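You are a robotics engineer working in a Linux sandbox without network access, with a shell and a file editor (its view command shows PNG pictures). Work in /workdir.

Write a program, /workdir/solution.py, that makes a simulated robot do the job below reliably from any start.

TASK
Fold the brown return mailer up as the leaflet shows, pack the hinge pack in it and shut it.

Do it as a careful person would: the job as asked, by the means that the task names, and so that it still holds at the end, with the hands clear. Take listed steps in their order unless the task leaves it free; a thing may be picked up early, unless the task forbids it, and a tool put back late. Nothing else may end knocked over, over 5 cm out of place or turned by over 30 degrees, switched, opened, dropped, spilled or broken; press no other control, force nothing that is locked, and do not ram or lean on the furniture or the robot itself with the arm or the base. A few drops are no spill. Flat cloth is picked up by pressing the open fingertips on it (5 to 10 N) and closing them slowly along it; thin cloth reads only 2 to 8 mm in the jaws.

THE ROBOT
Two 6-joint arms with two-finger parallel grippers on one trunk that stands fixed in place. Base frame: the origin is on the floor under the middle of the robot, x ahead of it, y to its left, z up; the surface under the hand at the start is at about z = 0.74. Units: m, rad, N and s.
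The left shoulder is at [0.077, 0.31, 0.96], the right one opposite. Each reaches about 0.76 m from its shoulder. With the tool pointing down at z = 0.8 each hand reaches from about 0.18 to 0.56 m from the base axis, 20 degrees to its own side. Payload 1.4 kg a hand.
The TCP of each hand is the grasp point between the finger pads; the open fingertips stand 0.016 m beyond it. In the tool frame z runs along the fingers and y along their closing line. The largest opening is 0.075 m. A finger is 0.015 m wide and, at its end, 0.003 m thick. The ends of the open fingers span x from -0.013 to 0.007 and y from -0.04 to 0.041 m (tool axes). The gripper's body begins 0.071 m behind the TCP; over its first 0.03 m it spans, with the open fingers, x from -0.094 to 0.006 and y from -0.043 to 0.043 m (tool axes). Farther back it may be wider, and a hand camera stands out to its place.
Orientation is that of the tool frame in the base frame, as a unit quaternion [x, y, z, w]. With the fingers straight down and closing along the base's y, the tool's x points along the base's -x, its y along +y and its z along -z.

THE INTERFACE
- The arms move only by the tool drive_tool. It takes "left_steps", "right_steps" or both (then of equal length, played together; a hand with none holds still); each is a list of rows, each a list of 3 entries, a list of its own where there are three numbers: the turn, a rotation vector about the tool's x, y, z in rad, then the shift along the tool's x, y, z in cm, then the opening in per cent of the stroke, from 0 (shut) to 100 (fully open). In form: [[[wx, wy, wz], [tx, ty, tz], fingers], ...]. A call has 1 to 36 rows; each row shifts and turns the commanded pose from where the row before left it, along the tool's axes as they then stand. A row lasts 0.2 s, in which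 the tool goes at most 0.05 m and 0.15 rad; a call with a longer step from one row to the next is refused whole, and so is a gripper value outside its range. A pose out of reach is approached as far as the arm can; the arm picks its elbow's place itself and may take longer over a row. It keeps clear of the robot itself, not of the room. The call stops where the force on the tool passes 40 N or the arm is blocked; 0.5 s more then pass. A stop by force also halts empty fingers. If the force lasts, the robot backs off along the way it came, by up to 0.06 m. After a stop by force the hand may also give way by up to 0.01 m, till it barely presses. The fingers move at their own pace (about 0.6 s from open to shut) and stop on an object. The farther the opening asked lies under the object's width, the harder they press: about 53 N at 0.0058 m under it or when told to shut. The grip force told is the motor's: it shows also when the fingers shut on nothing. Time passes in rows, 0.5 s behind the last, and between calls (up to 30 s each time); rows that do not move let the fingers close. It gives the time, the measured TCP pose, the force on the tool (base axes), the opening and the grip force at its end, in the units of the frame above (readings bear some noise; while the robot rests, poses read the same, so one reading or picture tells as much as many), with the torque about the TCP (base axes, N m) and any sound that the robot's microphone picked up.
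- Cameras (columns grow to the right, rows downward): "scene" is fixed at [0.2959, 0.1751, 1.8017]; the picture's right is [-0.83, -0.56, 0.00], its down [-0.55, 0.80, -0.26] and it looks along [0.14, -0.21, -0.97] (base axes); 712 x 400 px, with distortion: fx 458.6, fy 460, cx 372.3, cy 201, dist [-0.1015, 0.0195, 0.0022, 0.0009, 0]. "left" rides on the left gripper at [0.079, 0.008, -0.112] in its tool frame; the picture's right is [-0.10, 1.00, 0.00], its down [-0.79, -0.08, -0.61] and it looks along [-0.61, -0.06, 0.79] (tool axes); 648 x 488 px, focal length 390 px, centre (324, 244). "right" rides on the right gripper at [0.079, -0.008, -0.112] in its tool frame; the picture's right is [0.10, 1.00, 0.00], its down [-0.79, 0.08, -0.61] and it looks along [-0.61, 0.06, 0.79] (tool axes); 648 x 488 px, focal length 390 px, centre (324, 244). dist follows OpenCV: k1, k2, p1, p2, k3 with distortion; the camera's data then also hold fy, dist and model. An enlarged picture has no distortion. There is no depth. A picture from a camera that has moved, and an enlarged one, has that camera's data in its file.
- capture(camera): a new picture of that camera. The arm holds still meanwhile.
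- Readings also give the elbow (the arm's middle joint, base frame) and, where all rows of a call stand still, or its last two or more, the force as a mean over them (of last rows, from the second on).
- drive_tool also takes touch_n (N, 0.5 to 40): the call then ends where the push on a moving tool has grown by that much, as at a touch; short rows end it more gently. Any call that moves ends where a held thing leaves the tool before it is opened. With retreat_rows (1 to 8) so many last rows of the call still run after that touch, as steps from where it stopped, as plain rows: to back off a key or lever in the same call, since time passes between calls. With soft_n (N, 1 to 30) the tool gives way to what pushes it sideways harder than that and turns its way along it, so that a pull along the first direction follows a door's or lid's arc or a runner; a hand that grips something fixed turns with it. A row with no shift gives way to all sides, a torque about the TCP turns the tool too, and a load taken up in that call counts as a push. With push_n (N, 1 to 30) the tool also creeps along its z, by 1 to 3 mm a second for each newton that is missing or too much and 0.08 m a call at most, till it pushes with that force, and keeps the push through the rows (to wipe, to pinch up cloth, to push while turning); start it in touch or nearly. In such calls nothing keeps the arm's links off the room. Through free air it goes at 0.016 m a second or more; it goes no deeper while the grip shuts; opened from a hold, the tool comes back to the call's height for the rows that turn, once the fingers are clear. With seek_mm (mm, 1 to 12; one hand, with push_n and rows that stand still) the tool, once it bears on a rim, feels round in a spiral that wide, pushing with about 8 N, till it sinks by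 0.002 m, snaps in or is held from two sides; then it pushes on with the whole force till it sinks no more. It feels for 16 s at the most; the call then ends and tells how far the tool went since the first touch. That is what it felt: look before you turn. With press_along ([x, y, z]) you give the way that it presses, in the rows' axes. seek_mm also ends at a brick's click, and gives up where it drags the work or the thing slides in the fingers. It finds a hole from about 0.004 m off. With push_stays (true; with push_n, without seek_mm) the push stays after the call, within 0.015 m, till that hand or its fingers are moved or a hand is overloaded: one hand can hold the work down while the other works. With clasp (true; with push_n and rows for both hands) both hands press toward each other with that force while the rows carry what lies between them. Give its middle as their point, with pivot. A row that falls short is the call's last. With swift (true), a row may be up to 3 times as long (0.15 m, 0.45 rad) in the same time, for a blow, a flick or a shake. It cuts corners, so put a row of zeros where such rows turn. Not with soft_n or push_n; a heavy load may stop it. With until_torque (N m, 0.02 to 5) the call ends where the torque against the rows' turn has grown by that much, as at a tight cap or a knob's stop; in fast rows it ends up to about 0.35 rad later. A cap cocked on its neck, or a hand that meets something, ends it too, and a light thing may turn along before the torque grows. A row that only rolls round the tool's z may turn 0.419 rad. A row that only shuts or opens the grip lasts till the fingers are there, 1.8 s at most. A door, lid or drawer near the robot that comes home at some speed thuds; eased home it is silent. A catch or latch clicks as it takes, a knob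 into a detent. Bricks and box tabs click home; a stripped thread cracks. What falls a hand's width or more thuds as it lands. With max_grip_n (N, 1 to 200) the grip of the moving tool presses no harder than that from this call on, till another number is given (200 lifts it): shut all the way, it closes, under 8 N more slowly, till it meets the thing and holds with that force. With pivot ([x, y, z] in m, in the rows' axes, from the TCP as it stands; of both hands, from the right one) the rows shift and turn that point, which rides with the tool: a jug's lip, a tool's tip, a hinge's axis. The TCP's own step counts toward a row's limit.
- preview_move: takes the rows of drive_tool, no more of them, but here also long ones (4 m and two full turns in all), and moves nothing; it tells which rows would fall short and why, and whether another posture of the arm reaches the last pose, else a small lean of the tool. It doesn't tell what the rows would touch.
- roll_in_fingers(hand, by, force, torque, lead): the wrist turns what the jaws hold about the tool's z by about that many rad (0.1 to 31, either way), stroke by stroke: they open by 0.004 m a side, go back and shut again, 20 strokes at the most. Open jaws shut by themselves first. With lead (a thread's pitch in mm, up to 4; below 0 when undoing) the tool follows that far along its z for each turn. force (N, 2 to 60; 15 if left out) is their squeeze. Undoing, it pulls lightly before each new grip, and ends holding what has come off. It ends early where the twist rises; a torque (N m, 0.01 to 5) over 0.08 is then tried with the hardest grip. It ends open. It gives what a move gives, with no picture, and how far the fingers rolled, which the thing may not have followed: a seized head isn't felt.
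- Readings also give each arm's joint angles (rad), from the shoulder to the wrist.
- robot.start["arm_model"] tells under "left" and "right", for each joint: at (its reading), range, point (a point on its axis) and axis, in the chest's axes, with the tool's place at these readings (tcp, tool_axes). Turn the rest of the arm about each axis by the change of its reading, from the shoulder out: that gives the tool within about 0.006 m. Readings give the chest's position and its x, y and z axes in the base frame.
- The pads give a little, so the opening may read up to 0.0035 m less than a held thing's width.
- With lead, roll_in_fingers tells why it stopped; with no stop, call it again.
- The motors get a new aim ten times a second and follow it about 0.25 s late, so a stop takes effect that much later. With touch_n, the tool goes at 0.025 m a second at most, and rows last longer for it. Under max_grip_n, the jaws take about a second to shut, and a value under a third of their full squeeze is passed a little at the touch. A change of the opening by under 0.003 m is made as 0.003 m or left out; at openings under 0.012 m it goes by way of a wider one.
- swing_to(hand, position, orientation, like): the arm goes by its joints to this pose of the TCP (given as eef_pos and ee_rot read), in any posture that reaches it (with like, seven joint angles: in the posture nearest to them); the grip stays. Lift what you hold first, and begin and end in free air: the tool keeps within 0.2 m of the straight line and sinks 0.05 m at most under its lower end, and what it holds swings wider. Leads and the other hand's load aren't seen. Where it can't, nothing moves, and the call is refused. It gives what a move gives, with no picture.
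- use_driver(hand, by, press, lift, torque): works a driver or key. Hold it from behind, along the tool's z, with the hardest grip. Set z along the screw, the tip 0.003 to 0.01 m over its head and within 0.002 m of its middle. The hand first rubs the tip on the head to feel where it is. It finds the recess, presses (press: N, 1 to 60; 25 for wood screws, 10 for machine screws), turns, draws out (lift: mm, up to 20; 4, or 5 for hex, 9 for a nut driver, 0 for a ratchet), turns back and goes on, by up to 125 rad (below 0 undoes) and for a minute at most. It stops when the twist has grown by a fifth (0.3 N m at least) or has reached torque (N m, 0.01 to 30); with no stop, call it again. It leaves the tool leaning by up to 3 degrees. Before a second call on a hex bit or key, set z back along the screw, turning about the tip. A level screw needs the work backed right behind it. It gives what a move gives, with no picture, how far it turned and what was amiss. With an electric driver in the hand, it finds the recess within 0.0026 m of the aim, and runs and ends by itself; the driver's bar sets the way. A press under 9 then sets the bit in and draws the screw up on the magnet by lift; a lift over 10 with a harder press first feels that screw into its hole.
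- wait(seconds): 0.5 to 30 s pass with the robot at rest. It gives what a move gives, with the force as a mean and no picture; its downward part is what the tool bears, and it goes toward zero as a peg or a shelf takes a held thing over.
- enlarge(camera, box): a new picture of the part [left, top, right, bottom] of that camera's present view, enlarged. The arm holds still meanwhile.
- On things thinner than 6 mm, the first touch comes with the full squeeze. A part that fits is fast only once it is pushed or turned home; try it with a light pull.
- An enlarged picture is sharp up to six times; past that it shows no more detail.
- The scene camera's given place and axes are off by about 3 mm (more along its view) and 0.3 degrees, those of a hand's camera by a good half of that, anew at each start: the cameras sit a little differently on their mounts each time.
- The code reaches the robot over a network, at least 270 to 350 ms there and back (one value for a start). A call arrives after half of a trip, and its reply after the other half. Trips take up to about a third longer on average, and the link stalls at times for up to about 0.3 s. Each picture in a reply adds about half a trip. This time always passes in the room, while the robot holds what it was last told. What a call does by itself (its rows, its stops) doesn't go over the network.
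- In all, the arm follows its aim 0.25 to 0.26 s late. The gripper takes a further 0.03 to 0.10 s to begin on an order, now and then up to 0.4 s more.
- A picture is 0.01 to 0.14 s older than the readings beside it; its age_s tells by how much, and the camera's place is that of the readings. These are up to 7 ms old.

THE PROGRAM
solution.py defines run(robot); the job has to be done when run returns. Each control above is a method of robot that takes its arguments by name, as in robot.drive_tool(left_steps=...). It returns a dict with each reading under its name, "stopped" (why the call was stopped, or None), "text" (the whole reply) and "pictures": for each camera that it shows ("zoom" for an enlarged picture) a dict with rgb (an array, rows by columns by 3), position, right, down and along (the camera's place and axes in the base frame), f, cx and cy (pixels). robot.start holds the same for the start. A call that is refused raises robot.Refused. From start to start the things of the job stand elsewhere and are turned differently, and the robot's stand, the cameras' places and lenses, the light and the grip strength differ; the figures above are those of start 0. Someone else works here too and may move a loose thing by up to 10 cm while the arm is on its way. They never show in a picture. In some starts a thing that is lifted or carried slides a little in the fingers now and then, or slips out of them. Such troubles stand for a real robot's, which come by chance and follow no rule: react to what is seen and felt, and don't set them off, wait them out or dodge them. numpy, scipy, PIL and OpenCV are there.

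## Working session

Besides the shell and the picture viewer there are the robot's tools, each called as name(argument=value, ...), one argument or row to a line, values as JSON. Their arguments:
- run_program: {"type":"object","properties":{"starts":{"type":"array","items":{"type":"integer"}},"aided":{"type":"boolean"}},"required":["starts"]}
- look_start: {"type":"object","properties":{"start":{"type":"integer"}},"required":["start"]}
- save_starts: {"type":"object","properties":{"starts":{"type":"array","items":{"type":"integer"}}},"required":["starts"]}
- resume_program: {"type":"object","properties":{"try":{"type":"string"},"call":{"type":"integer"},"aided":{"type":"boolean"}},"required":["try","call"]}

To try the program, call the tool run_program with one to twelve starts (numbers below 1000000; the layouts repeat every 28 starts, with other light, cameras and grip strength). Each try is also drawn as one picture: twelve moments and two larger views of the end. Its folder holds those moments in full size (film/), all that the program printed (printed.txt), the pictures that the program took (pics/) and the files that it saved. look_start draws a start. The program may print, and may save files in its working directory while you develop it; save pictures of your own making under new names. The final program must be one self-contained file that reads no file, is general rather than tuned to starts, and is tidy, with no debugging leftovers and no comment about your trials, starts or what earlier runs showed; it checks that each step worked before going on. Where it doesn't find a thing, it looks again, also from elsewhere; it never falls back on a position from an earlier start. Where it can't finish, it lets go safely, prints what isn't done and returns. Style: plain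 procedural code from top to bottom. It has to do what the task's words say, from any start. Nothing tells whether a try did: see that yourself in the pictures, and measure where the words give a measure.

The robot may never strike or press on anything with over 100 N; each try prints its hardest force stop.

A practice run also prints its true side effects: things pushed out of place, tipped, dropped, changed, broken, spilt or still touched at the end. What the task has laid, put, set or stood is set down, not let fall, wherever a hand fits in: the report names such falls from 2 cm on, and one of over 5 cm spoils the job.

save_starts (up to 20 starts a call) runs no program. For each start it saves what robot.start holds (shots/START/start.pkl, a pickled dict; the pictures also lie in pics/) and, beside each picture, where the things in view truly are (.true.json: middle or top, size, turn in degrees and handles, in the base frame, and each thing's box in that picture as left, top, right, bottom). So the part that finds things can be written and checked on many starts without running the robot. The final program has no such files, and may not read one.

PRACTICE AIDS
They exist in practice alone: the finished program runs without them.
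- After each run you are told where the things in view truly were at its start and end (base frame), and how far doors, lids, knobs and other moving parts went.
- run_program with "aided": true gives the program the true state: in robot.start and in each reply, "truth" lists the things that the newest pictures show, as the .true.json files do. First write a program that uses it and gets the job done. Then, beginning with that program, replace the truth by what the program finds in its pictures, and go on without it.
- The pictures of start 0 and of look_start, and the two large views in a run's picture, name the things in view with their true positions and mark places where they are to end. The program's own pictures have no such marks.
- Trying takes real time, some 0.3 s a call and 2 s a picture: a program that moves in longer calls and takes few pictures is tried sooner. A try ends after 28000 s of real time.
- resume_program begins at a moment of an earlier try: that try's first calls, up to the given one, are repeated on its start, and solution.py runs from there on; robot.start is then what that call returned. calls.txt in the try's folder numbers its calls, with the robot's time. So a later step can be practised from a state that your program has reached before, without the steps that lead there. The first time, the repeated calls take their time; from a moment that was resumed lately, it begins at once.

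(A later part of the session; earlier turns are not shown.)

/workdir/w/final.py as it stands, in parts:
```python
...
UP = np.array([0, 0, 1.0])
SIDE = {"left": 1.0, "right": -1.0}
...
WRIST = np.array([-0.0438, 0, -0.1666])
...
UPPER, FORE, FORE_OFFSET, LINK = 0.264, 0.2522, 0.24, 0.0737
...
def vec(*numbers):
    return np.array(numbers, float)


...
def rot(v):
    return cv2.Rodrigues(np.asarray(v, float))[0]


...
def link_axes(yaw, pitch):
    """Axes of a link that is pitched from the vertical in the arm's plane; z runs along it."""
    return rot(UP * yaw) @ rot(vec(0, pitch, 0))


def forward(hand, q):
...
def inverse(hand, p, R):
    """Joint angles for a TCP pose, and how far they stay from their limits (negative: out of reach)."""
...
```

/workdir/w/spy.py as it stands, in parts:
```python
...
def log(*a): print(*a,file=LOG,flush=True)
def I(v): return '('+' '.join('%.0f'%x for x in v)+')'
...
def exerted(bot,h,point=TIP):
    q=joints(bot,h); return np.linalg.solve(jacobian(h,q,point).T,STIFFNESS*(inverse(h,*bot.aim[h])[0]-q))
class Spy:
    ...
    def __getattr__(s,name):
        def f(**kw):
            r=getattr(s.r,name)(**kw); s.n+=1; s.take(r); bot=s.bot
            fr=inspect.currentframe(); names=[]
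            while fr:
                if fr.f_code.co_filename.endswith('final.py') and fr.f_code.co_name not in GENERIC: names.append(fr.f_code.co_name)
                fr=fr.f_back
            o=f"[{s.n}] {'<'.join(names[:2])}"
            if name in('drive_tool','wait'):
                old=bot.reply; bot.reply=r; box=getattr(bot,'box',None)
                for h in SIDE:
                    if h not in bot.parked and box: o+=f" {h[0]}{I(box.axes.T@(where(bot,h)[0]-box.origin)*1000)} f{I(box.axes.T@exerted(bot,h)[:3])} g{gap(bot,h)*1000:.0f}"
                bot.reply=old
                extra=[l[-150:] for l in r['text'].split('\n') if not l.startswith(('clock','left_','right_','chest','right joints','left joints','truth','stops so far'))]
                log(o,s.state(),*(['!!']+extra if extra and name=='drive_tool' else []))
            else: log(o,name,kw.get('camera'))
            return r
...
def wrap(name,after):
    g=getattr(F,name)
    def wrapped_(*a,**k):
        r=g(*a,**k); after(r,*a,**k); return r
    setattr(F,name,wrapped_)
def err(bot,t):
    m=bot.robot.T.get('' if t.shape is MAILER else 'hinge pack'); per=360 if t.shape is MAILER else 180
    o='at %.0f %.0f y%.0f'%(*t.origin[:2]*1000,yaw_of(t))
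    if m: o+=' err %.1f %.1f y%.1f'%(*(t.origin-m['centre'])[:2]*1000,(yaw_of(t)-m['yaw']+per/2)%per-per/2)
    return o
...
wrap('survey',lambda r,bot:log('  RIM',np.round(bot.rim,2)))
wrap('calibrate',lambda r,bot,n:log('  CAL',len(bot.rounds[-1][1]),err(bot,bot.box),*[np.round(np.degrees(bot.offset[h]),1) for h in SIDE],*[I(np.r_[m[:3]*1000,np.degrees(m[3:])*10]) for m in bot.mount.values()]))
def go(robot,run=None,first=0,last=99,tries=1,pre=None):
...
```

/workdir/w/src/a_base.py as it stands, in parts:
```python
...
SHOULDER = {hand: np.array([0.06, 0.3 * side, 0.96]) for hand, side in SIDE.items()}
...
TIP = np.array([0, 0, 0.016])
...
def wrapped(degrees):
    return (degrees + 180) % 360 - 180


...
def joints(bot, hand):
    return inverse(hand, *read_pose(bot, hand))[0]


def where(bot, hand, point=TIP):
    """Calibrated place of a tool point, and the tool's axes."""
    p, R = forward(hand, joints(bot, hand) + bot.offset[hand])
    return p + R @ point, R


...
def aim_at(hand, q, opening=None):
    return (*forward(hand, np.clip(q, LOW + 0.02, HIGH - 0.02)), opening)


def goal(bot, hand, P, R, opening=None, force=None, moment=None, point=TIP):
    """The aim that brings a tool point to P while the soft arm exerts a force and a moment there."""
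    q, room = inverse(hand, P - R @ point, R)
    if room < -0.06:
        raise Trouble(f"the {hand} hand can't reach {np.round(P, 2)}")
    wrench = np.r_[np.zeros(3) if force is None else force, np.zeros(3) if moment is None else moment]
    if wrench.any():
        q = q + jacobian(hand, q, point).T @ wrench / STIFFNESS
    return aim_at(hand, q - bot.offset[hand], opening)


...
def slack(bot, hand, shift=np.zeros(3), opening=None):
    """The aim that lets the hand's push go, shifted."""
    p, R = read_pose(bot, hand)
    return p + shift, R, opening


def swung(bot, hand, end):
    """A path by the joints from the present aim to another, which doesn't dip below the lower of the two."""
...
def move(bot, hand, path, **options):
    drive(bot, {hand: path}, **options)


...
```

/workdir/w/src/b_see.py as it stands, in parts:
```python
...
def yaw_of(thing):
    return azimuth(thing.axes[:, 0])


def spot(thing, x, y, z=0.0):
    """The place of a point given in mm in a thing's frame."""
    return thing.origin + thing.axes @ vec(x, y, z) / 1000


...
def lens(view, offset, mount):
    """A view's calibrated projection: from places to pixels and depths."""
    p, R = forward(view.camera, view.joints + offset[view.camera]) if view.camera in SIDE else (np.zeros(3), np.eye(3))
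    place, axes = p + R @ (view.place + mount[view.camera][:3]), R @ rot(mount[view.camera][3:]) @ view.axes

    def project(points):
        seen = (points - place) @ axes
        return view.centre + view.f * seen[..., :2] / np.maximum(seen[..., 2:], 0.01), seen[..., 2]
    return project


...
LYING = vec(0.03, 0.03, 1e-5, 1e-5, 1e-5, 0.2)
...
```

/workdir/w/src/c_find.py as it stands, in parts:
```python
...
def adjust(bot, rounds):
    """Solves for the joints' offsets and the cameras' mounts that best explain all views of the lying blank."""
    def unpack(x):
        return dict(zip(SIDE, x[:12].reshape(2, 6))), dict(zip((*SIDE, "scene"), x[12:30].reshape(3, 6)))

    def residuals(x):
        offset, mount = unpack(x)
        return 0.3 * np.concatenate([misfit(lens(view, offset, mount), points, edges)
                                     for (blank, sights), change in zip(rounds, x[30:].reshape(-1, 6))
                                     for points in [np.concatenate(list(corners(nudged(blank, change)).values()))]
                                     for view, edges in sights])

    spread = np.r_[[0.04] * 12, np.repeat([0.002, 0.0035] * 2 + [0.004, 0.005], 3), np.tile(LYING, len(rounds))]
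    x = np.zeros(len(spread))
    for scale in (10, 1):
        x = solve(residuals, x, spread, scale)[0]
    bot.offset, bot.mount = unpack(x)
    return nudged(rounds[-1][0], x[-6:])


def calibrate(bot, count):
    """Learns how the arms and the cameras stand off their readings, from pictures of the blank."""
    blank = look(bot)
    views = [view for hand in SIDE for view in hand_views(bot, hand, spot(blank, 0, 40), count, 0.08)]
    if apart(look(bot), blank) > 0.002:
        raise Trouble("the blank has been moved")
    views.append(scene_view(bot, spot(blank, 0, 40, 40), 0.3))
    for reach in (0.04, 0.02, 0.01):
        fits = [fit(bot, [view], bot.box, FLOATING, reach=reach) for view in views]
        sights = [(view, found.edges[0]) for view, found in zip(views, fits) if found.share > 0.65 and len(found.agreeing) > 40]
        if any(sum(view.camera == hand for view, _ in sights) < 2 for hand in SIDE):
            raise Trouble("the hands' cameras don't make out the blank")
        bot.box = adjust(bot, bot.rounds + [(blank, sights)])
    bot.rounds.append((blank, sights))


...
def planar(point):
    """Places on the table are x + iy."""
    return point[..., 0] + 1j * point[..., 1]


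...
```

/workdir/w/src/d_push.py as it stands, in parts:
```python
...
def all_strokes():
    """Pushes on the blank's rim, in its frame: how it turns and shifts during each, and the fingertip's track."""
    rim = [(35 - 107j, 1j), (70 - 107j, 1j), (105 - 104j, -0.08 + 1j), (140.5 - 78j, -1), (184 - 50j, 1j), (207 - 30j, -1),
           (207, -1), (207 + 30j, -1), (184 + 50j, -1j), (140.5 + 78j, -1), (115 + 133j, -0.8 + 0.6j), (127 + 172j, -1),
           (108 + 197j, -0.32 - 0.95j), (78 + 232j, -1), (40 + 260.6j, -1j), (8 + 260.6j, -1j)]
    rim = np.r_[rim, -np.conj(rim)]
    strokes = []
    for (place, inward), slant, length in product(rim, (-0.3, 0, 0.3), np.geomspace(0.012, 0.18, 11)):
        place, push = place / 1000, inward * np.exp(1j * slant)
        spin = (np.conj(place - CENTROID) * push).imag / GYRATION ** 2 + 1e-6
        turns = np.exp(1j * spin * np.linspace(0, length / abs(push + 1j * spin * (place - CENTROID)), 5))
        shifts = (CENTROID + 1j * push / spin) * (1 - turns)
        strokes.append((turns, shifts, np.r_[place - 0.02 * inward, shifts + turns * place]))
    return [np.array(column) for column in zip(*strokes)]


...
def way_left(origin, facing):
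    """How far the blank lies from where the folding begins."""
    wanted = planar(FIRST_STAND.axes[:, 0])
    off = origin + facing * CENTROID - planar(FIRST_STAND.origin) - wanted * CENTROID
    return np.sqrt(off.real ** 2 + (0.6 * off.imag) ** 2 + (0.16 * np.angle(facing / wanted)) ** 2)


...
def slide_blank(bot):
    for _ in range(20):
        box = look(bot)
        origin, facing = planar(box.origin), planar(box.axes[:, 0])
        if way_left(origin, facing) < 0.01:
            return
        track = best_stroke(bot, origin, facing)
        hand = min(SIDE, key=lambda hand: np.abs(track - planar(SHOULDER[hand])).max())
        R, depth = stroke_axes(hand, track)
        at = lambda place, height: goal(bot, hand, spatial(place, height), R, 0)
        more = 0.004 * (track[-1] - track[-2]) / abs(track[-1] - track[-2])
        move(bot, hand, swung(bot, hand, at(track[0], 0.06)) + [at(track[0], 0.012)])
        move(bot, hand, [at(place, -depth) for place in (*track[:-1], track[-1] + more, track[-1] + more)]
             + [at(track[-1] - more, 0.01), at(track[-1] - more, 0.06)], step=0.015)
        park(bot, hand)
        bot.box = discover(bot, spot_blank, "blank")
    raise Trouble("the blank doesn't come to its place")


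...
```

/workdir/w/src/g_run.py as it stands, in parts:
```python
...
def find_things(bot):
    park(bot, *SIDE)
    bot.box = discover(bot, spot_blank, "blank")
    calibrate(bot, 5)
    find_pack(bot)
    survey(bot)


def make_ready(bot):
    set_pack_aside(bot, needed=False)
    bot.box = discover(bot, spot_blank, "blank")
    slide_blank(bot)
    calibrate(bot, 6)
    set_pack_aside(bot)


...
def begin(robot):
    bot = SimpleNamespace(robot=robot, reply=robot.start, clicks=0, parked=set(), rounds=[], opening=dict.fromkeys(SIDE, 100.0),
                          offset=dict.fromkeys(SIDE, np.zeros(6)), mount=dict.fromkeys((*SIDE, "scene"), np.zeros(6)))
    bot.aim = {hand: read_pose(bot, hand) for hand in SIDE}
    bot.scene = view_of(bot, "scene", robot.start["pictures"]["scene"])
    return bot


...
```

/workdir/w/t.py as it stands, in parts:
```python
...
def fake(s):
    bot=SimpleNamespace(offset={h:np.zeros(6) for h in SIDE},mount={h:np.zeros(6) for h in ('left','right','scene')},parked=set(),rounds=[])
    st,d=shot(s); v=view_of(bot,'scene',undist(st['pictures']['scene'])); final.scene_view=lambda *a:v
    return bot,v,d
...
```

run_program(
  starts=[24,25],
  aided=true,
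)

```text
start 24: the program ran to its end; ended at 207 s after 82 calls; force stops 0; side effects: none; picture: runs/062_start24/film.png
truly, at the start (base frame, m): brown return mailer middle [0.449, -0.07, 0.741], turned 175.0 degrees; hinge pack middle [0.574, 0.25, 0.753], turned -89.0 degrees; brown return mailer inside top [0.448, -0.074, 0.743], turned 175.0 degrees; brown return mailer right back ear middle [0.328, -0.138, 0.741], turned to 0.0 degrees (shut 90.0, open 0.0); brown return mailer right lid wing middle [0.333, -0.221, 0.741], turned to 0.0 degrees (shut 90.0, open 0.0); brown return mailer right wall top middle [0.3, -0.056, 0.741], turned to 0.0 degrees (shut 90.0, open 0.0); brown return mailer right outer wall middle [0.329, -0.059, 0.741], turned to -0.0 degrees (shut 90.0, open 0.0); brown return mailer right inner wall middle [0.27, -0.053, 0.741], turned to 0.0 degrees (shut 90.0, open 0.0); brown return mailer back wall middle [0.441, -0.151, 0.741], turned to -0.0 degrees (shut 90.0, open 0.0); brown return mailer lid middle [0.434, -0.229, 0.741], turned to -0.0 degrees (shut 90.0, open 0.0); brown return mailer right front ear middle [0.343, 0.019, 0.741], turned to -0.0 degrees (shut 90.0, open 0.0); brown return mailer tuck flap middle [0.427, -0.304, 0.741], turned to -0.0 degrees (shut 90.0, open 0.0); brown return mailer front wall middle [0.456, 0.01, 0.741], turned to 0.0 degrees (shut 90.0, open 0.0); brown return mailer left lid wing middle [0.534, -0.24, 0.741], turned to 0.0 degrees (shut 90.0, open 0.0); brown return mailer left back ear middle [0.554, -0.16, 0.741], turned to 0.0 degrees (shut 90.0, open 0.0); brown return mailer left outer wall middle [0.568, -0.082, 0.741], turned to -0.0 degrees (shut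 90.0, open 0.0)
truly, at the end (base frame, m): brown return mailer middle [0.381, -0.126, 0.742], turned 179.0 degrees; hinge pack middle [0.574, 0.25, 0.753], turned -89.0 degrees; brown return mailer inside top [0.381, -0.13, 0.743], turned 179.0 degrees; brown return mailer tuck flap middle [0.379, -0.361, 0.742], turned to 0.0 degrees (shut 90.0, open 0.0); brown return mailer right lid wing middle [0.278, -0.286, 0.742], turned to 0.0 degrees (shut 90.0, open 0.0); brown return mailer lid middle [0.379, -0.286, 0.742], turned to 0.0 degrees (shut 90.0, open 0.0); brown return mailer right back ear middle [0.267, -0.205, 0.742], turned to 0.0 degrees (shut 90.0, open 0.0); brown return mailer back wall middle [0.38, -0.207, 0.742], turned to 0.0 degrees (shut 90.0, open 0.0); brown return mailer left lid wing middle [0.481, -0.288, 0.742], turned to 0.0 degrees (shut 90.0, open 0.0); brown return mailer right outer wall middle [0.261, -0.125, 0.742], turned to -0.0 degrees (shut 90.0, open 0.0); brown return mailer right wall top middle [0.231, -0.125, 0.742], turned to 0.0 degrees (shut 90.0, open 0.0); brown return mailer right inner wall middle [0.202, -0.125, 0.742], turned to 0.0 degrees (shut 90.0, open 0.0); brown return mailer left back ear middle [0.494, -0.207, 0.742], turned to 0.4 degrees (shut 90.0, open 0.0); brown return mailer right front ear middle [0.268, -0.046, 0.742], turned to 0.0 degrees (shut 90.0, open 0.0); brown return mailer left outer wall middle [0.501, -0.128, 0.742], turned to -0.0 degrees (shut 90.0, open 0.0); brown return mailer front wall middle [0.382, -0.046, 0.742], turned to -0.1 degrees (shut 90.0, open 0.0)
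truly, parts that move: brown return mailer right back ear turns from 90 (shut) to 0 (open) degrees: 0 at the start, 0 to 0 on the way, 0 at the end; brown return mailer right lid wing turns from 90 (shut) to 0 (open) degrees: 0 at the start, 0 to 0 on the way, 0 at the end; brown return mailer right wall top turns from 90 (shut) to 0 (open) degrees: 0 at the start, 0 to 0 on the way, 0 at the end; brown return mailer right outer wall turns from 90 (shut) to 0 (open) degrees: -0 at the start, -0 to -0 on the way, -0 at the end; brown return mailer right inner wall turns from 90 (shut) to 0 (open) degrees: 0 at the start, 0 to 0 on the way, 0 at the end; brown return mailer back wall turns from 90 (shut) to 0 (open) degrees: -0 at the start, -0 to -0 on the way, 0 at the end; brown return mailer lid turns from 90 (shut) to 0 (open) degrees: -0 at the start, -0 to -0 on the way, 0 at the end; brown return mailer right front ear turns from 90 (shut) to 0 (open) degrees: -0 at the start, -0 to -0 on the way, 0 at the end

start 25: the program ran to its end; ended at 321 s after 134 calls; force stops 1, the hardest at 40 N; side effects: none; picture: runs/062_start25/film.png
truly, at the start (base frame, m): brown return mailer middle [0.463, -0.245, 0.741], turned -78.0 degrees; hinge pack middle [0.691, 0.018, 0.753], turned -89.0 degrees; brown return mailer inside top [0.467, -0.244, 0.743], turned -78.0 degrees; brown return mailer front wall middle [0.384, -0.261, 0.741], turned to 0.0 degrees (shut 90.0, open 0.0); brown return mailer left front ear middle [0.362, -0.15, 0.741], turned to -0.0 degrees (shut 90.0, open 0.0); brown return mailer right front ear middle [0.409, -0.372, 0.741], turned to -0.0 degrees (shut 90.0, open 0.0); brown return mailer left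 outer wall middle [0.439, -0.127, 0.741], turned to -0.0 degrees (shut 90.0, open 0.0); brown return mailer right outer wall middle [0.487, -0.362, 0.741], turned to -0.0 degrees (shut 90.0, open 0.0); brown return mailer left wall top middle [0.432, -0.098, 0.741], turned to 0.0 degrees (shut 90.0, open 0.0); brown return mailer right wall top middle [0.494, -0.392, 0.741], turned to 0.0 degrees (shut 90.0, open 0.0); brown return mailer left inner wall middle [0.426, -0.069, 0.741], turned to 0.0 degrees (shut 90.0, open 0.0); brown return mailer back wall middle [0.542, -0.228, 0.741], turned to -0.0 degrees (shut 90.0, open 0.0); brown return mailer right inner wall middle [0.499, -0.42, 0.741], turned to 0.0 degrees (shut 90.0, open 0.0); brown return mailer left back ear middle [0.517, -0.118, 0.741], turned to 0.0 degrees (shut 90.0, open 0.0); brown return mailer right back ear middle [0.564, -0.34, 0.741], turned to 0.0 degrees (shut 90.0, open 0.0); brown return mailer lid middle [0.619, -0.212, 0.741], turned to -0.0 degrees (shut 90.0, open 0.0)
truly, at the end (base frame, m): brown return mailer middle [0.375, -0.131, 0.742], turned -179.0 degrees; hinge pack middle [0.641, 0.174, 0.753], turned -28.0 degrees; brown return mailer inside top [0.375, -0.135, 0.743], turned -179.0 degrees; brown return mailer tuck flap middle [0.38, -0.366, 0.742], turned to -0.1 degrees (shut 90.0, open 0.0); brown return mailer lid middle [0.378, -0.291, 0.742], turned to 0.0 degrees (shut 90.0, open 0.0); brown return mailer right lid wing middle [0.277, -0.294, 0.742], turned to 0.0 degrees (shut 90.0, open 0.0); brown return mailer left lid wing middle [0.48, -0.289, 0.742], turned to 0.1 degrees (shut 90.0, open 0.0); brown return mailer back wall middle [0.377, -0.212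, 0.742], turned to 0.0 degrees (shut 90.0, open 0.0); brown return mailer right back ear middle [0.263, -0.213, 0.742], turned to 0.0 degrees (shut 90.0, open 0.0); brown return mailer left back ear middle [0.49, -0.208, 0.742], turned to 0.1 degrees (shut 90.0, open 0.0); brown return mailer right outer wall middle [0.255, -0.134, 0.741], turned to -0.7 degrees (shut 90.0, open 0.0); brown return mailer right wall top middle [0.225, -0.135, 0.741], turned to -0.1 degrees (shut 90.0, open 0.0); brown return mailer right inner wall middle [0.196, -0.136, 0.741], turned to 0.1 degrees (shut 90.0, open 0.0); brown return mailer left outer wall middle [0.495, -0.129, 0.742], turned to 0.0 degrees (shut 90.0, open 0.0); brown return mailer left wall top middle [0.524, -0.128, 0.742], turned to 0.0 degrees (shut 90.0, open 0.0); brown return mailer left inner wall middle [0.554, -0.127, 0.742], turned to -0.0 degrees (shut 90.0, open 0.0)
truly, parts that move: brown return mailer front wall turns from 90 (shut) to 0 (open) degrees: 0 at the start, 0 to 0 on the way, -0 at the end; brown return mailer left front ear turns from 90 (shut) to 0 (open) degrees: -0 at the start, -0 to 0.1 on the way, 0.1 at the end; brown return mailer right front ear turns from 90 (shut) to 0 (open) degrees: -0 at the start, -0 to -0 on the way, 0 at the end; brown return mailer left outer wall turns from 90 (shut) to 0 (open) degrees: -0 at the start, -0 to -0 on the way, 0 at the end; brown return mailer right outer wall turns from 90 (shut) to 0 (open) degrees: -0 at the start, -0.7 to -0 on the way, -0.7 at the end; brown return mailer left wall top turns from 90 (shut) to 0 (open) degrees: 0 at the start, 0 to 0 on the way, 0 at the end; brown return mailer right wall top turns from 90 (shut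) to 0 (open) degrees: 0 at the start, -0.1 to 0 on the way, -0.1 at the end; brown return mailer left inner wall turns from 90 (shut) to 0 (open) degrees: 0 at the start, 0 to 0 on the way, -0 at the end
TROUBLE 1 a move was cut short
```

```bash
cd /workdir; grep -E "SEEN|PACK|RIM|CAL|==|!!" runs/062_start24/log.txt | cut -c1-200; echo; grep -E "PACK|RIM|CAL|==|!!|hook|take_pack|lay_pack" runs/062_start25/log.txt | cut -c1-250; tail -4 runs/062_start25/log.txt | cut -c1-200; head -5 runs/062_start25/calls.txt | cut -c1-100; tail -2 runs/062_start25/calls.txt | cut -c1-100
```

```text
== STEP 0 find the mailer and the hinge pack after call 0
  SEEN at 437 -60 y174 err -11.7 9.7 y-0.6 sh0.99 n208 // 
  SEEN at 437 -60 y174 err -11.6 9.6 y-0.6 sh0.99 n210 // 
  CAL 11 at 457 -69 y174 err 7.6 0.7 y-0.6 [-1.   0.3 -0.3 -0.9 -0.8 -2.4] [ 0.1 -0.4  0.1 -1.7  0.6  1. ] (-1 0 3 -1 -0 0) (-0 -2 1 2 -1 0) (4 -1 1 -2 -5 2)
  PACK at 586 249 y90 err 12.5 -0.8 y-0.7 sh0.66
  RIM [ 0.21 -0.47  0.43]
== STEP 1 lay the blank ready after call 31
  PACK at 586 249 y90 err 12.5 -0.8 y-0.7 sh0.66
  SEEN at 456 -69 y174 err 7.1 1.4 y-0.6 sh0.99 n208 // 
  SEEN at 448 -99 y171 err 7.0 2.0 y-0.2 sh0.98 n205 // 
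  SEEN at 393 -82 y172 err 6.9 2.3 y-0.4 sh0.89 n186 // 
  SEEN at 388 -124 y179 err 7.3 1.6 y0.3 sh0.92 n194 // 
  SEEN at 388 -124 y179 err 7.3 1.6 y0.3 sh0.92 n194 // 
  SEEN at 388 -124 y179 err 7.3 1.7 y0.2 sh0.92 n194 // 
  CAL 13 at 387 -126 y179 err 6.4 0.5 y0.2 [-1.   0.2 -0.  -0.9 -0.7 -2.6] [ 0.1 -0.4  0.3 -1.9  0.6  1.1] (-1 0 3 -2 -1 0) (0 -1 0 2 -2 0) (4 -1 2 -2 -5 1)
  PACK at 583 249 y90 err 8.5 -0.7 y-0.7 sh0.67
== STEP 2 raise the front and the back wall after call 82

== STEP 0 find the mailer and the hinge pack after call 0
  CAL 11 at 459 -255 y-80 err -3.5 -10.2 y-1.6 [ 1.2 -0.9  1.1 -2.5  0.9  2.3] [-1.9 -0.7  0.6  1.1 -1.3 -2.2] (1 1 -0 -2 -1 -0) (2 -0 1 0 1 -0) (-1 -4 2 -4 1 -4)
  PACK at 689 7 y90 err -2.0 -11.3 y-0.5 sh0.64
  RIM [ 0.3  -0.6   0.22]
== STEP 1 lay the blank ready after call 32
  PACK at 689 7 y91 err -2.0 -11.2 y-0.5 sh0.63
[35] come_to<hook_pack l(-198 317 33) f(27 49 -8) g0  |463 -245 741 y-78 t0 P691,18,753,y-89,t0
[39] hook_pack<set_pack_aside l(-211 241 68) f(1 1 1) g0  |463 -245 741 y-78 t0 P616,17,753,y-83,t0
[40] park<hook_pack l(-677 -56 180) f(-1 -1 -0) g0  |463 -245 741 y-78 t0 P616,17,753,y-83,t0
  PACK at 614 6 y96 err -1.6 -11.0 y-0.7 sh0.66
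[43] come_to<hook_pack l(-219 238 41) f(13 21 -1) g0  |463 -245 741 y-78 t0 P616,17,753,y-83,t0
[45] hook_pack<set_pack_aside l(-223 156 68) f(2 5 2) g0  |463 -245 741 y-78 t0 P536,3,753,y-76,t0
[46] park<hook_pack l(-675 -57 182) f(-4 3 0) g0  |463 -245 741 y-78 t0 P536,3,753,y-76,t0
  PACK at 535 -8 y104 err -0.9 -10.9 y-0.0 sh0.58
[49] take_pack<set_pack_aside l(-266 116 73) f(7 12 1) g75  |463 -245 741 y-78 t0 P536,3,753,y-76,t0
[50] take_pack<set_pack_aside capture left
[51] take_pack<set_pack_aside l(-264 120 73) f(-1 -0 -1) g75  |463 -245 741 y-78 t0 P536,3,753,y-76,t0
[52] take_pack<set_pack_aside capture left
[53] come_to<take_pack l(-245 120 34) f(13 18 1) g75  |463 -245 741 y-78 t0 P536,3,753,y-76,t0
[57] take_pack<set_pack_aside l(-230 122 11) f(12 16 -1) g52  |463 -245 741 y-78 t0 P537,4,753,y-76,t0
[58] take_pack<set_pack_aside l(-245 118 40) f(-6 -7 1) g52  |463 -245 741 y-78 t0 P529,14,781,y-76,t1
[61] lay_pack<set_pack_aside l(-377 258 10) f(10 29 0) g52  |463 -245 741 y-78 t0 P640,174,754,y-28,t1
[62] lay_pack<set_pack_aside l(-378 260 80) f(36 100 19) g60  |463 -245 741 y-78 t0 P641,174,753,y-28,t0
  PACK at 639 163 y152 err -2.3 -11.1 y0.1 sh0.49
[134] slide_blank<make_ready r(37 281 3) f(-2 -33 42) g0  |375 -131 742 y-179 t0 P641,174,753,y-28,t0 !!  row 3 (right hand): the force on the tool passed its limit at 40 N (the readings are from after the stop); the commanded pose is now the measure
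== TROUBLE lay the blank ready : a move was cut short @ make_ready slide_blank move drive
  SEEN at 372 -142 y-179 err -2.7 -10.7 y0.2 sh0.80 n150 // 
[133] slide_blank<make_ready r(37 281 14) f(3 -1 -1) g0  |375 -131 742 y-179 t0 P641,174,753,y-28,t0
[134] slide_blank<make_ready r(37 281 3) f(-2 -33 42) g0  |375 -131 742 y-179 t0 P641,174,753,y-28,t0 !!  row 3 (right hand): the force on the tool passed its limit at 40 N (the readings are from afte
== TROUBLE lay the blank ready : a move was cut short @ make_ready slide_blank move drive
1 1.6 s drive_tool
2 1.9 s enlarge
3 2.6 s enlarge
4 7.6 s drive_tool
5 7.9 s capture
133 319.4 s drive_tool
134 320.8 s drive_tool
```

```bash
cd /workdir; grep -E "slide_blank|SEEN" runs/062_start25/log.txt | cut -c1-130 | tail -22; cat w/fitc.py; ls runs/062_start25/pics | head -5;  cat runs/062_start25/pics/*right.json | head -c 700
```

```text
[114] slide_blank<make_ready r(26 233 57) f(2 0 2) g0  |375 -110 742 y180 t0 P641,174,753,y-28,t0
[115] park<slide_blank r(88 256 178) f(-0 1 1) g0  |375 -110 742 y180 t0 P641,174,753,y-28,t0
[116] discover<slide_blank enlarge scene
  SEEN at 373 -120 y180 err -2.1 -10.2 y-0.4 sh0.85 n154 // 
[118] slide_blank<make_ready r(31 -129 17) f(3 2 -2) g0  |375 -110 742 y180 t0 P641,174,753,y-28,t0
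[119] slide_blank<make_ready r(27 -87 56) f(3 3 1) g0  |375 -131 742 y-178 t0 P641,174,753,y-28,t0
[120] park<slide_blank r(87 279 179) f(8 1 -2) g0  |375 -131 742 y-178 t0 P641,174,753,y-28,t0
[121] discover<slide_blank enlarge scene
  SEEN at 373 -142 y-178 err -1.8 -10.8 y-0.2 sh0.80 n152 // 
[123] slide_blank<make_ready r(38 280 13) f(1 -0 -1) g0  |375 -131 742 y-178 t0 P641,174,753,y-28,t0
[124] slide_blank<make_ready r(31 242 57) f(2 -0 2) g0  |376 -118 742 y-178 t0 P641,174,753,y-28,t0
[125] park<slide_blank r(102 253 176) f(-5 4 5) g0  |376 -118 742 y-178 t0 P641,174,753,y-28,t0
[126] discover<slide_blank enlarge scene
  SEEN at 374 -128 y-178 err -1.9 -10.3 y-0.2 sh0.85 n157 // 
[128] slide_blank<make_ready r(-40 -130 17) f(29 25 -3) g0  |376 -118 742 y-178 t0 P641,174,753,y-28,t0
[129] slide_blank<make_ready r(-43 -97 56) f(3 3 1) g0  |375 -131 742 y-179 t0 P641,174,753,y-28,t0
[130] park<slide_blank r(101 267 179) f(2 1 -0) g0  |375 -131 742 y-179 t0 P641,174,753,y-28,t0
[131] discover<slide_blank enlarge scene
  SEEN at 372 -142 y-179 err -2.7 -10.7 y0.2 sh0.80 n150 // 
[133] slide_blank<make_ready r(37 281 14) f(3 -1 -1) g0  |375 -131 742 y-179 t0 P641,174,753,y-28,t0
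[134] slide_blank<make_ready r(37 281 3) f(-2 -33 42) g0  |375 -131 742 y-179 t0 P641,174,753,y-28,t0 !!  row 3 (right hand): the 
== TROUBLE lay the blank ready : a move was cut short @ make_ready slide_blank move drive
import pickle,re,numpy as np
from kin import *
from scipy.optimize import least_squares
D=pickle.load(open('/workdir/runs/021_start24/prev.pkl','rb'))
S=[];free=[]
for path,t in D:
    ms=re.findall(r'(left|right) hand would fall short: row ([\d, ]+) \(row (\d+): ([^;]+);',t)
    if not ms: free.append({h:path[h][-1] for h in SIDE}); continue
    if any('other arm' not in m[3] for m in ms): continue
    k=min(int(m[2]) for m in ms)
    if k<3: continue
    S.append({h:((path[h][k-1][0]+path[h][k-2][0])/2,path[h][k-1][1]) for h in SIDE})
print(len(S),len(free))
def feats(S):
    F={}
    for h in SIDE:
        P=np.array([s[h][0] for s in S]); R=np.array([s[h][1] for s in S]); L=np.array([fk(h,ik(h,*s[h])[0])[2] for s in S]); F[h]=(P,R,L)
    return F
F=feats(S)
def segd(a0,a1,b0,b1):
    u=a1-a0;v=b1-b0;w=a0-b0; a=(u*u).sum(-1)+1e-12;b=(u*v).sum(-1);c=(v*v).sum(-1)+1e-12;d=(u*w).sum(-1);e=(v*w).sum(-1)
    s=np.clip((b*e-c*d)/(a*c-b*b+1e-14),0,1); t=np.clip((b*s+e)/c,0,1); s=np.clip((b*t-d)/a,0,1)
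    return np.linalg.norm(w+s[:,None]*u-t[:,None]*v,axis=1)
def caps(F,h,x):
    P,R,L=F[h]; out=[(L[:,1],L[:,2],x[0]),(L[:,2],L[:,3],x[1])]
    for c in x[2:].reshape(-1,5):
        out.append((P+R@np.array([c[0],0,c[1]]),P+R@np.array([c[2],0,c[3]]),c[4]))
    return out
def dist(x,F=F,arg=False):
    d=np.array([segd(a[0],a[1],b[0],b[1])-a[2]-b[2] for a in caps(F,'left',x) for b in caps(F,'right',x)])
    return d.argmin(0) if arg else d.min(0)
if __name__=='__main__':
  for init in ([[-.044,-.167,-.044,-.08,.05]],[[-.044,-.167,-.044,-.08,.05],[-.03,-.06,0,0,.03]],[[-.044,-.167,-.044,-.08,.05],[-.03,-.06,0,0,.03],[0.02,-.11,.079,-.112,.03]]):
    x=np.r_[0.04,0.04,np.ravel(init)]
    r=least_squares(dist,x,loss='soft_l1',f_scale=0.004)
    print(np.round(r.x[:2],3),np.round(r.x[2:].reshape(-1,5),3),np.round(np.percentile(r.fun,[2,10,50,90,98])*1000,1),np.bincount(dist(r.x,arg=True)))
000_left.json
000_left.png
000_right.json
000_right.png
000_scene.json
{"position": [0.2072, -0.2806, 1.1347], "right": [-0.0955, 0.9954, 0.0041], "down": [0.7865, 0.0728, 0.6133], "along": [0.6102, 0.0617, -0.7899], "f": 390.0, "cx": 324.0, "cy": 244.0, "age_s": 0.014}{"position": [0.3962, -0.2407, 0.9532], "right": [-0.0992, 0.9951, 0.0073], "down": [0.7825, 0.0735, 0.6183], "along": [0.6147, 0.0671, -0.7859], "f": 390.0, "cx": 324.0, "cy": 244.0, "age_s": 0.023}{"position": [0.3726, -0.361, 0.9988], "right": [-0.6743, -0.4912, -0.5515], "down": [-0.6873, 0.6906, 0.2252], "along": [0.2702, 0.5309, -0.8032], "f": 390.0, "cx": 324.0, "cy": 244.0, "age_s": 0.03}{"position": [0.3432, -0.2974, 1.0073], "right": [0.8183, -0.3953, 0.4173], "down": [-0.3413, -0.9183,
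```

```bash
cd /workdir/w; cat > t3.py <<'E'
from final import *; import pickle,json,glob
from scipy.optimize import least_squares
from PIL import Image
def load(run,truths):
    out=[]
    for f in sorted(glob.glob(f'/workdir/runs/{run}/pics/*.json'))[3:]:
        h=f.split('_')[-1][:-5]
        if h not in SIDE: continue
        n=int(f.split('/')[-1][:3]); c=json.load(open(f)); c['rgb']=np.array(Image.open(f[:-4]+'png').convert('RGB')); s=SIDE[h]
        out.append((h,c,n))
    return out
def grav(h,q):
    # torque shapes of unit masses at elbow, wrist, tool centre of mass
    def pts(q):
        p,R=forward(h,q); yaw=-SIDE[h]*q[0]; e=UPPER*link_axes(yaw,q[1])[:,2]
        return vec(e[2],(p+R@WRIST)[2],(p+R@vec(-0.03,0,-0.09))[2])
    return np.array([(pts(q+d)-pts(q))/1e-5 for d in np.eye(6)*1e-5])@vec(1.3,0.9,0.9)*9.8
if __name__=='__main__':
  for st in (24,52):
    D=pickle.load(open(f'cal{st}.pkl','rb'))
    for h in SIDE:
        d=[(inverse(h,p,R)[0],p+x[:3],rot(x[3:])@R,cmd) for hh,p,R,_,x,sd,n,res,cmd in D if hh==h and n>60 and res<1]; G=[grav(h,q) for q,*_ in d]
        for name,use in (('off',(1,0,0)),('off+grav',(1,1,0)),('off+shift',(1,0,1)),('all',(1,1,1))):
            def f(x):
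                r=[]
                for (q,p1,R1,_),g in zip(d,G):
                    p,R=forward(h,q+x[:6]-use[1]*g*x[12:18]); p=p+R@x[6:9]; R=R@rot(x[9:12])
                    Q=rot(UP*x[20]*use[2]); p=Q@(p-vec(.4,0,0))+vec(.4,0,0)+use[2]*vec(*x[18:20],0); R=Q@R
                    r+=[*(p-p1)/0.001,*Rotation.from_matrix(R@R1.T).as_rotvec()/0.003]
                return np.r_[r,x/np.r_[[.04]*6,[.002]*3,[.0035]*3,[.003]*3,[.02]*3,.03,.03,.1]]
            r=least_squares(f,np.zeros(21),x_scale=0.01); x=r.x; e=r.fun[:-21].reshape(-1,6)
            print(st,h[0],len(d),name,'rms %.2f %.2f'%(e[:,:3].std(),e[:,3:].std()*.17),np.round(np.degrees(x[:6]),1),np.round(x[6:9]*1000,1),np.round(np.degrees(x[12:18]),2) if use[1] else '',np.round(x[18:]*[1000,1000,57],1) if use[2] else '')
E
python3 t3.py
```

```text
24 l 16 off rms 1.32 0.31 [ 0.3 -0.8  2.3 -2.6  0.6 -0.8] [-1.4 -1.1  0.9]  
24 l 16 off+grav rms 1.26 0.31 [ 0.3 -0.1  1.2 -2.5  0.6 -0.8] [-1.3 -1.   0.3] [-0.   -0.06  0.26 -0.31 -0.11  0.41] 
24 l 16 off+shift rms 0.94 0.19 [-0.   0.3  0.3 -1.6  0.3 -1.7] [-0.6 -0.8  1.6]  [-6.5  2.2  0.8]
24 l 16 all rms 0.92 0.19 [-0.   0.7 -0.2 -1.6  0.3 -1.7] [-0.6 -0.7  1.3] [ 0.   -0.03  0.09 -0.05 -0.24  0.55] [-6.6  2.3  0.8]
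24 r 16 off rms 1.21 0.17 [ 0.6 -0.7  1.6 -2.5  1.2  1. ] [ 0.6  0.2 -2.5]  
24 r 16 off+grav rms 1.06 0.16 [ 0.7 -1.7  1.5 -2.5  1.2  1. ] [ 0.4 -0.1 -1.6] [ 0.    0.1   0.05  0.28  0.2  -0.24] 
24 r 16 off+shift rms 1.08 0.15 [ 0.2 -0.3  0.5 -1.9  1.1  0.7] [ 0.1 -0.2 -0.7]  [-5.2  1.1  0. ]
24 r 16 all rms 0.97 0.14 [ 0.2 -1.3  0.6 -1.9  1.1  0.7] [ 0.1 -0.4  0. ] [-0.    0.09  0.01  0.36  0.19 -0.13] [-5.1  1.4  0.1]
52 l 16 off rms 1.35 0.34 [ 0.3 -0.9  2.4 -2.6  0.6 -0.6] [-2.3 -0.9  0.6]  
52 l 16 off+grav rms 1.31 0.34 [ 0.3 -0.2  1.2 -2.6  0.6 -0.6] [-2.2 -0.8  0.1] [ 0.   -0.06  0.26 -0.19 -0.11  0.06] 
52 l 16 off+shift rms 1.00 0.20 [-0.   0.2  0.3 -1.6  0.3 -1.6] [-1.4 -0.5  1.4]  [-6.7  2.1  0.9]
52 l 16 all rms 0.99 0.19 [-0.   0.6 -0.2 -1.6  0.3 -1.6] [-1.4 -0.5  1.2] [ 0.   -0.03  0.08  0.09 -0.24  0.21] [-7.   2.4  0.9]
52 r 11 off rms 2.02 0.74 [ 0.5 -0.5  1.1 -2.1  0.7  0.8] [-1.4  1.  -1.9]  
52 r 11 off+grav rms 2.13 0.70 [ 0.5 -1.2  0.6 -1.9  0.6  0.8] [-1.7  0.4 -1.8] [ 0.    0.08  0.12 -0.41 -0.21  2.04] 
52 r 11 off+shift rms 2.00 0.74 [ 0.2 -0.3  0.7 -1.9  0.7  0.6] [-1.5  0.8 -1.2]  [-2.8  1.2  0.2]
52 r 11 all rms 2.11 0.70 [ 0.1 -1.4  0.8 -2.1  0.6  0.7] [-1.7  0.4 -2.2] [-0.    0.08  0.16 -0.49 -0.19  2.13] [-0.6  2.7  0.2]
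```

```bash
cd /workdir/w; cat > t4.py <<'E'
from t3 import *
for st in (24,):
    D=pickle.load(open(f'cal{st}.pkl','rb'))+[d for d in pickle.load(open('cal52.pkl','rb')) if 0]
    for h in SIDE:
        d=[(inverse(h,p,R)[0],p+x[:3],rot(x[3:])@R,cmd) for hh,p,R,_,x,sd,n,res,cmd in D if hh==h and n>60 and res<1]; G=[grav(h,q) for q,*_ in d]; q0=np.mean([q for q,*_ in d],0)
        for name,use in (('base',(1,0,0,0)),('base+grav',(1,1,0,0)),('base+gear',(1,0,1,0)),('base+lash',(1,0,0,1)),('gear',(0,0,1,0)),('lash',(0,0,0,1)),('all',(1,1,1,1))):
            def f(x):
                r=[]
                for (q,p1,R1,cmd),g in zip(d,G):
                    p,R=forward(h,q+x[:6]-use[1]*g*x[12:18]+use[2]*(q-q0)*x[24:30]-use[3]*np.tanh(g/0.1)*x[30:36]); p=p+R@x[6:9]; R=R@rot(x[9:12])
                    Q=rot(x[21:24]*use[0]); p=Q@(p-vec(.4,0,.74))+vec(.4,0,.74)+use[0]*x[18:21]; R=Q@R
                    r+=[*(p-p1)/0.001,*Rotation.from_matrix(R@R1.T).as_rotvec()/0.003]
                return np.r_[r,x/np.r_[[.04]*6,[.002]*3,[.0035]*3,[.003]*3,[.02]*3,[.01]*3,[.02]*3,[.01]*6,[.005]*6]]
            r=least_squares(f,np.zeros(36),x_scale=0.01); x=r.x; e=r.fun[:-36].reshape(-1,6)
            print(h[0],name,'rms %.2f %.2f'%(e[:,:3].std(),e[:,3:].std()*.17),np.round(np.degrees(x[:6]),1),np.round(x[6:9]*1000,1),np.round(np.degrees(x[12:18]),2) if use[1] else '',np.round(x[18:24]*np.repeat([1000,57],3),1) if use[0] else '',np.round(x[24:30]*100,1) if use[2] else '',np.round(np.degrees(x[30:]),2) if use[3] else '')
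E
python3 t4.py
```

```text
l base rms 0.74 0.15 [-0.4  0.5  0.2 -1.4 -0.4 -1.4] [-0.6 -0.4  1.1]  [-4.8  0.8  1.8  0.2 -0.9  0.4]  
l base+grav rms 0.73 0.15 [-0.4 -0.3  0.4 -1.2 -0.4 -1.5] [-0.7 -0.5  0.9] [-0.    0.05 -0.04  0.16 -0.13  0.79] [-4.6  0.5 -0.6  0.3 -0.9  0.4]  
l base+gear rms 0.72 0.13 [-0.4 -0.2  0.5 -1.1 -0.4 -1.5] [-0.6 -0.4  0.9]  [-4.1 -0.1 -2.4  0.3 -0.7  0.4] [ 0.4  0.5 -0.2 -0.4  0.3 -0.2] 
l base+lash rms 0.74 0.15 [-0.4  0.8  0.2 -1.4 -0.4 -1.4] [-0.6 -0.4  1.1]  [-4.1  0.1  4.   0.1 -1.1  0.4]  [0.   0.01 0.   0.05 0.07 0.18]
l gear rms 1.06 0.29 [ 0.3 -0.9  2.4 -2.6  0.6 -0.7] [-1.1 -0.9  1.2]   [ 1.1 -1.4 -1.2 -0.5  0.4 -0.3] 
l lash rms 1.31 0.31 [ 0.3 -0.8  2.2 -2.6  0.6 -0.8] [-1.4 -1.1  0.9]    [-0.   -0.01  0.04  0.01  0.02  0.16]
l all rms 0.72 0.12 [-0.4 -0.5  0.5 -1.1 -0.4 -1.4] [-0.4 -0.4  0.9] [ 0.    0.04 -0.01  0.09  0.16 -0.02] [-3.9 -0.3 -2.   0.3 -0.8  0.4] [ 0.4  0.3 -0.1 -0.2  0.7 -0.2] [ 0.   -0.01  0.01  0.02  0.13 -0.09]
r base rms 0.71 0.16 [ 0.4 -0.   0.5 -2.3  0.7  1. ] [-0.  -0.9  0.6]  [-4.5 -2.4  2.1 -0.5 -0.2 -0. ]  
r base+grav rms 0.70 0.14 [ 0.5 -0.5  0.6 -1.9  0.7  1. ] [ 0.2 -0.9  0.8] [-0.    0.06 -0.04  0.4   0.36 -0.03] [-3.5 -1.7  2.2 -0.4 -0.5  0. ]  
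r base+gear rms 0.70 0.14 [ 0.5 -0.1  0.3 -1.9  0.7  1. ] [-0.  -1.   0.3]  [-4.4 -2.7  0.5 -0.5 -0.3  0. ] [-0.4  0.3 -0.1 -0.5 -0.2  0.2] 
r base+lash rms 0.71 0.15 [ 0.4  0.2  0.3 -2.2  0.6  1. ] [ 0.2 -0.9  0.9]  [-4.4 -2.5  3.2 -0.5 -0.4  0. ]  [-0.    0.    0.01  0.12  0.11 -0.04]
r gear rms 1.09 0.16 [ 0.7 -0.9  1.7 -2.5  1.2  1. ] [ 0.3 -0.2 -2. ]   [-0.1  0.5 -0.5 -0.6 -0.2  0.1] 
r lash rms 1.22 0.16 [ 0.6 -0.7  1.6 -2.5  1.2  1. ] [ 0.7  0.2 -2.4]    [-0.   -0.01  0.02  0.03  0.05 -0.04]
r all rms 0.68 0.13 [ 0.5 -0.5  0.2 -1.9  0.7  1. ] [ 0.2 -1.   0.6] [ 0.    0.06 -0.01  0.26  0.2   0.05] [-4.  -2.2  1.9 -0.4 -0.5  0. ] [-0.3  0.1  0.2  0.2 -0.   0.2] [-0.   -0.01  0.    0.09  0.08  0.03]
```

```bash
cd /workdir/w; python3 - <<'E'
s=open('src/a_base.py').read()
s=s.replace('''def where(bot, hand, point=TIP):
    """Calibrated place of a tool point, and the tool's axes."""
    p, R = forward(hand, joints(bot, hand) + bot.offset[hand])
''','''def true_pose(hand, q, offset):
    """The TCP's pose, given the offsets of the six joints and the shift and turn of the shoulder."""
    (p, R), Q = forward(hand, q + offset[:6]), rot(offset[9:])
    return SHOULDER[hand] + offset[6:9] + Q @ (p - SHOULDER[hand]), Q @ R


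def where(bot, hand, point=TIP):
    """Calibrated place of a tool point, and the tool's axes."""
    p, R = true_pose(hand, joints(bot, hand), bot.offset[hand])
''')
s=s.replace('''    q, room = inverse(hand, P - R @ point, R)
    if room''','''    offset = bot.offset[hand]
    Q = rot(-offset[9:])
    q, room = inverse(hand, SHOULDER[hand] + Q @ (P - R @ point - SHOULDER[hand] - offset[6:9]), Q @ R)
    if room''').replace("aim_at(hand, q - bot.offset[hand], opening)","aim_at(hand, q - offset[:6], opening)")
open('src/a_base.py','w').write(s)
s=open('src/b_see.py').read()
s=s.replace("forward(view.camera, view.joints + offset[view.camera])","true_pose(view.camera, view.joints, offset[view.camera])")
open('src/b_see.py','w').write(s)
s=open('src/c_find.py').read()
s=s.replace("x[:12].reshape(2, 6))), dict(zip((*SIDE, \"scene\"), x[12:30].reshape(3, 6)))","x[:24].reshape(2, 12))), dict(zip((*SIDE, \"scene\"), x[24:42].reshape(3, 6)))").replace("x[30:]","x[42:]")
s=s.replace("np.r_[[0.04] * 12, np.repeat([0.002, 0.0035] * 2 + [0.004, 0.005], 3), np.tile(LYING, len(rounds))]","np.r_[np.repeat([0.03, 0.03, 0.005, 0.012] * 2 + [0.002, 0.0035] * 2 + [0.004, 0.005], 3), np.tile(LYING, len(rounds))]")
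s=s.replace("def calibrate(bot, count):","def calibrate(bot, count, height):").replace("spot(blank, 0, 40), count, 0.08)","spot(blank, 0, 40), count, height)")
s=s.replace("the joints' offsets and the cameras' mounts","the arms' offsets and the cameras' mounts")
open('src/c_find.py','w').write(s)
s=open('src/g_run.py').read()
s=s.replace("calibrate(bot, 5)","calibrate(bot, 6, 0.08)").replace("    calibrate(bot, 6)\n","    calibrate(bot, 7, 0.05)\n").replace("offset=dict.fromkeys(SIDE, np.zeros(6))","offset=dict.fromkeys(SIDE, np.zeros(12))")
open('src/g_run.py','w').write(s)
s=open('src/d_push.py').read()
s=s.replace("(0.6 * off.imag)","(0.4 * off.imag)").replace("np.geomspace(0.012, 0.18, 11)","np.geomspace(0.008, 0.18, 12)")
s=s.replace('''        more = 0.004 * (track[-1] - track[-2]) / abs(track[-1] - track[-2])
        move(bot, hand, swung(bot, hand, at(track[0], 0.06)) + [at(track[0], 0.012)])
        move(bot, hand, [at(place, -depth) for place in (*track[:-1], track[-1] + more, track[-1] + more)]
             + [at(track[-1] - more, 0.01), at(track[-1] - more, 0.06)], step=0.015)
''','''        move(bot, hand, swung(bot, hand, at(track[0], 0.06)) + [at(track[0], 0.012)])
        with suppress(Trouble):
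            move(bot, hand, [at(track[0], height) for height in (0.005, 0, -depth / 2)])
            move(bot, hand, [at(place, -depth) for place in (*track, track[-1])], step=0.015)
        move(bot, hand, [slack(bot, hand, height * UP) for height in (0.012, 0.06)], step=0.015)
''').replace("way_left(origin, facing) < 0.01:","way_left(origin, facing) < 0.012:")
open('src/d_push.py','w').write(s)
s=open('spy.py').read()
s=s.replace("lambda r,bot,n:log('  CAL'","lambda r,bot,*n:log('  CAL'").replace("*[np.round(np.degrees(bot.offset[h]),1) for h in SIDE]","*[I(bot.offset[h]*np.repeat([573,573,1000,573],3)) for h in SIDE]")
s=s.replace("""f{I(box.axes.T@exerted(bot,h)[:3])} g""","""f{I(box.axes.T@exerted(bot,h)[:3])} c{np.linalg.norm(r[h+'_contact_force']):.0f} g""")
s=s.replace("""    if m: o+=' err %.1f %.1f y%.1f'%(*(t.origin-m['centre'])[:2]*1000,(yaw_of(t)-m['yaw']+per/2)%per-per/2)""","""    g=getattr(bot,'gauge',(0,0,0)); c=complex(*m['centre'][:2]) if m else 0; d=planar(t.origin)-(g[0]+(c-g[1])*np.exp(1j*np.radians(g[2])))
    if m: o+=' err %.1f %.1f y%.1f'%(d.real*1000,d.imag*1000,(yaw_of(t)-m['yaw']-g[2]+per/2)%per-per/2)""")
s=s.replace("wrap('calibrate',","""def gauge(r,bot,*n):
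    m=bot.robot.T.get(''); bot.gauge=(0,0,0); log('  GAUGE',err(bot,bot.box))
    if m: bot.gauge=(planar(bot.box.origin),complex(*m['centre'][:2]),wrapped(yaw_of(bot.box)-m['yaw']))
wrap('calibrate',gauge)
wrap('calibrate',""")
open('spy.py','w').write(s)
s=open('t.py').read().replace("np.zeros(6) for h in SIDE","np.zeros(12) for h in SIDE"); open('t.py','w').write(s)
E
cat > G <<'E'
#!/bin/bash
# G run-glob pattern [width]
for d in /workdir/runs/$1; do echo "# $(basename $d)"; grep -E "$2" $d/log.txt | sed -E "${4:-s/ (L|R)(BE|FE|IW|OW|WT)=(8[5-9]|9[0-5])//g; s/ (B|F)=(8[89]|9[01])//g}; s/ P[0-9]+,[-0-9]+,753,y[-0-9]+,t0//; s/<[a-z_]+ / /" | cut -c1-${3:-170}; done
E
chmod +x G; ./sol ""
```

```text
(no output)
```

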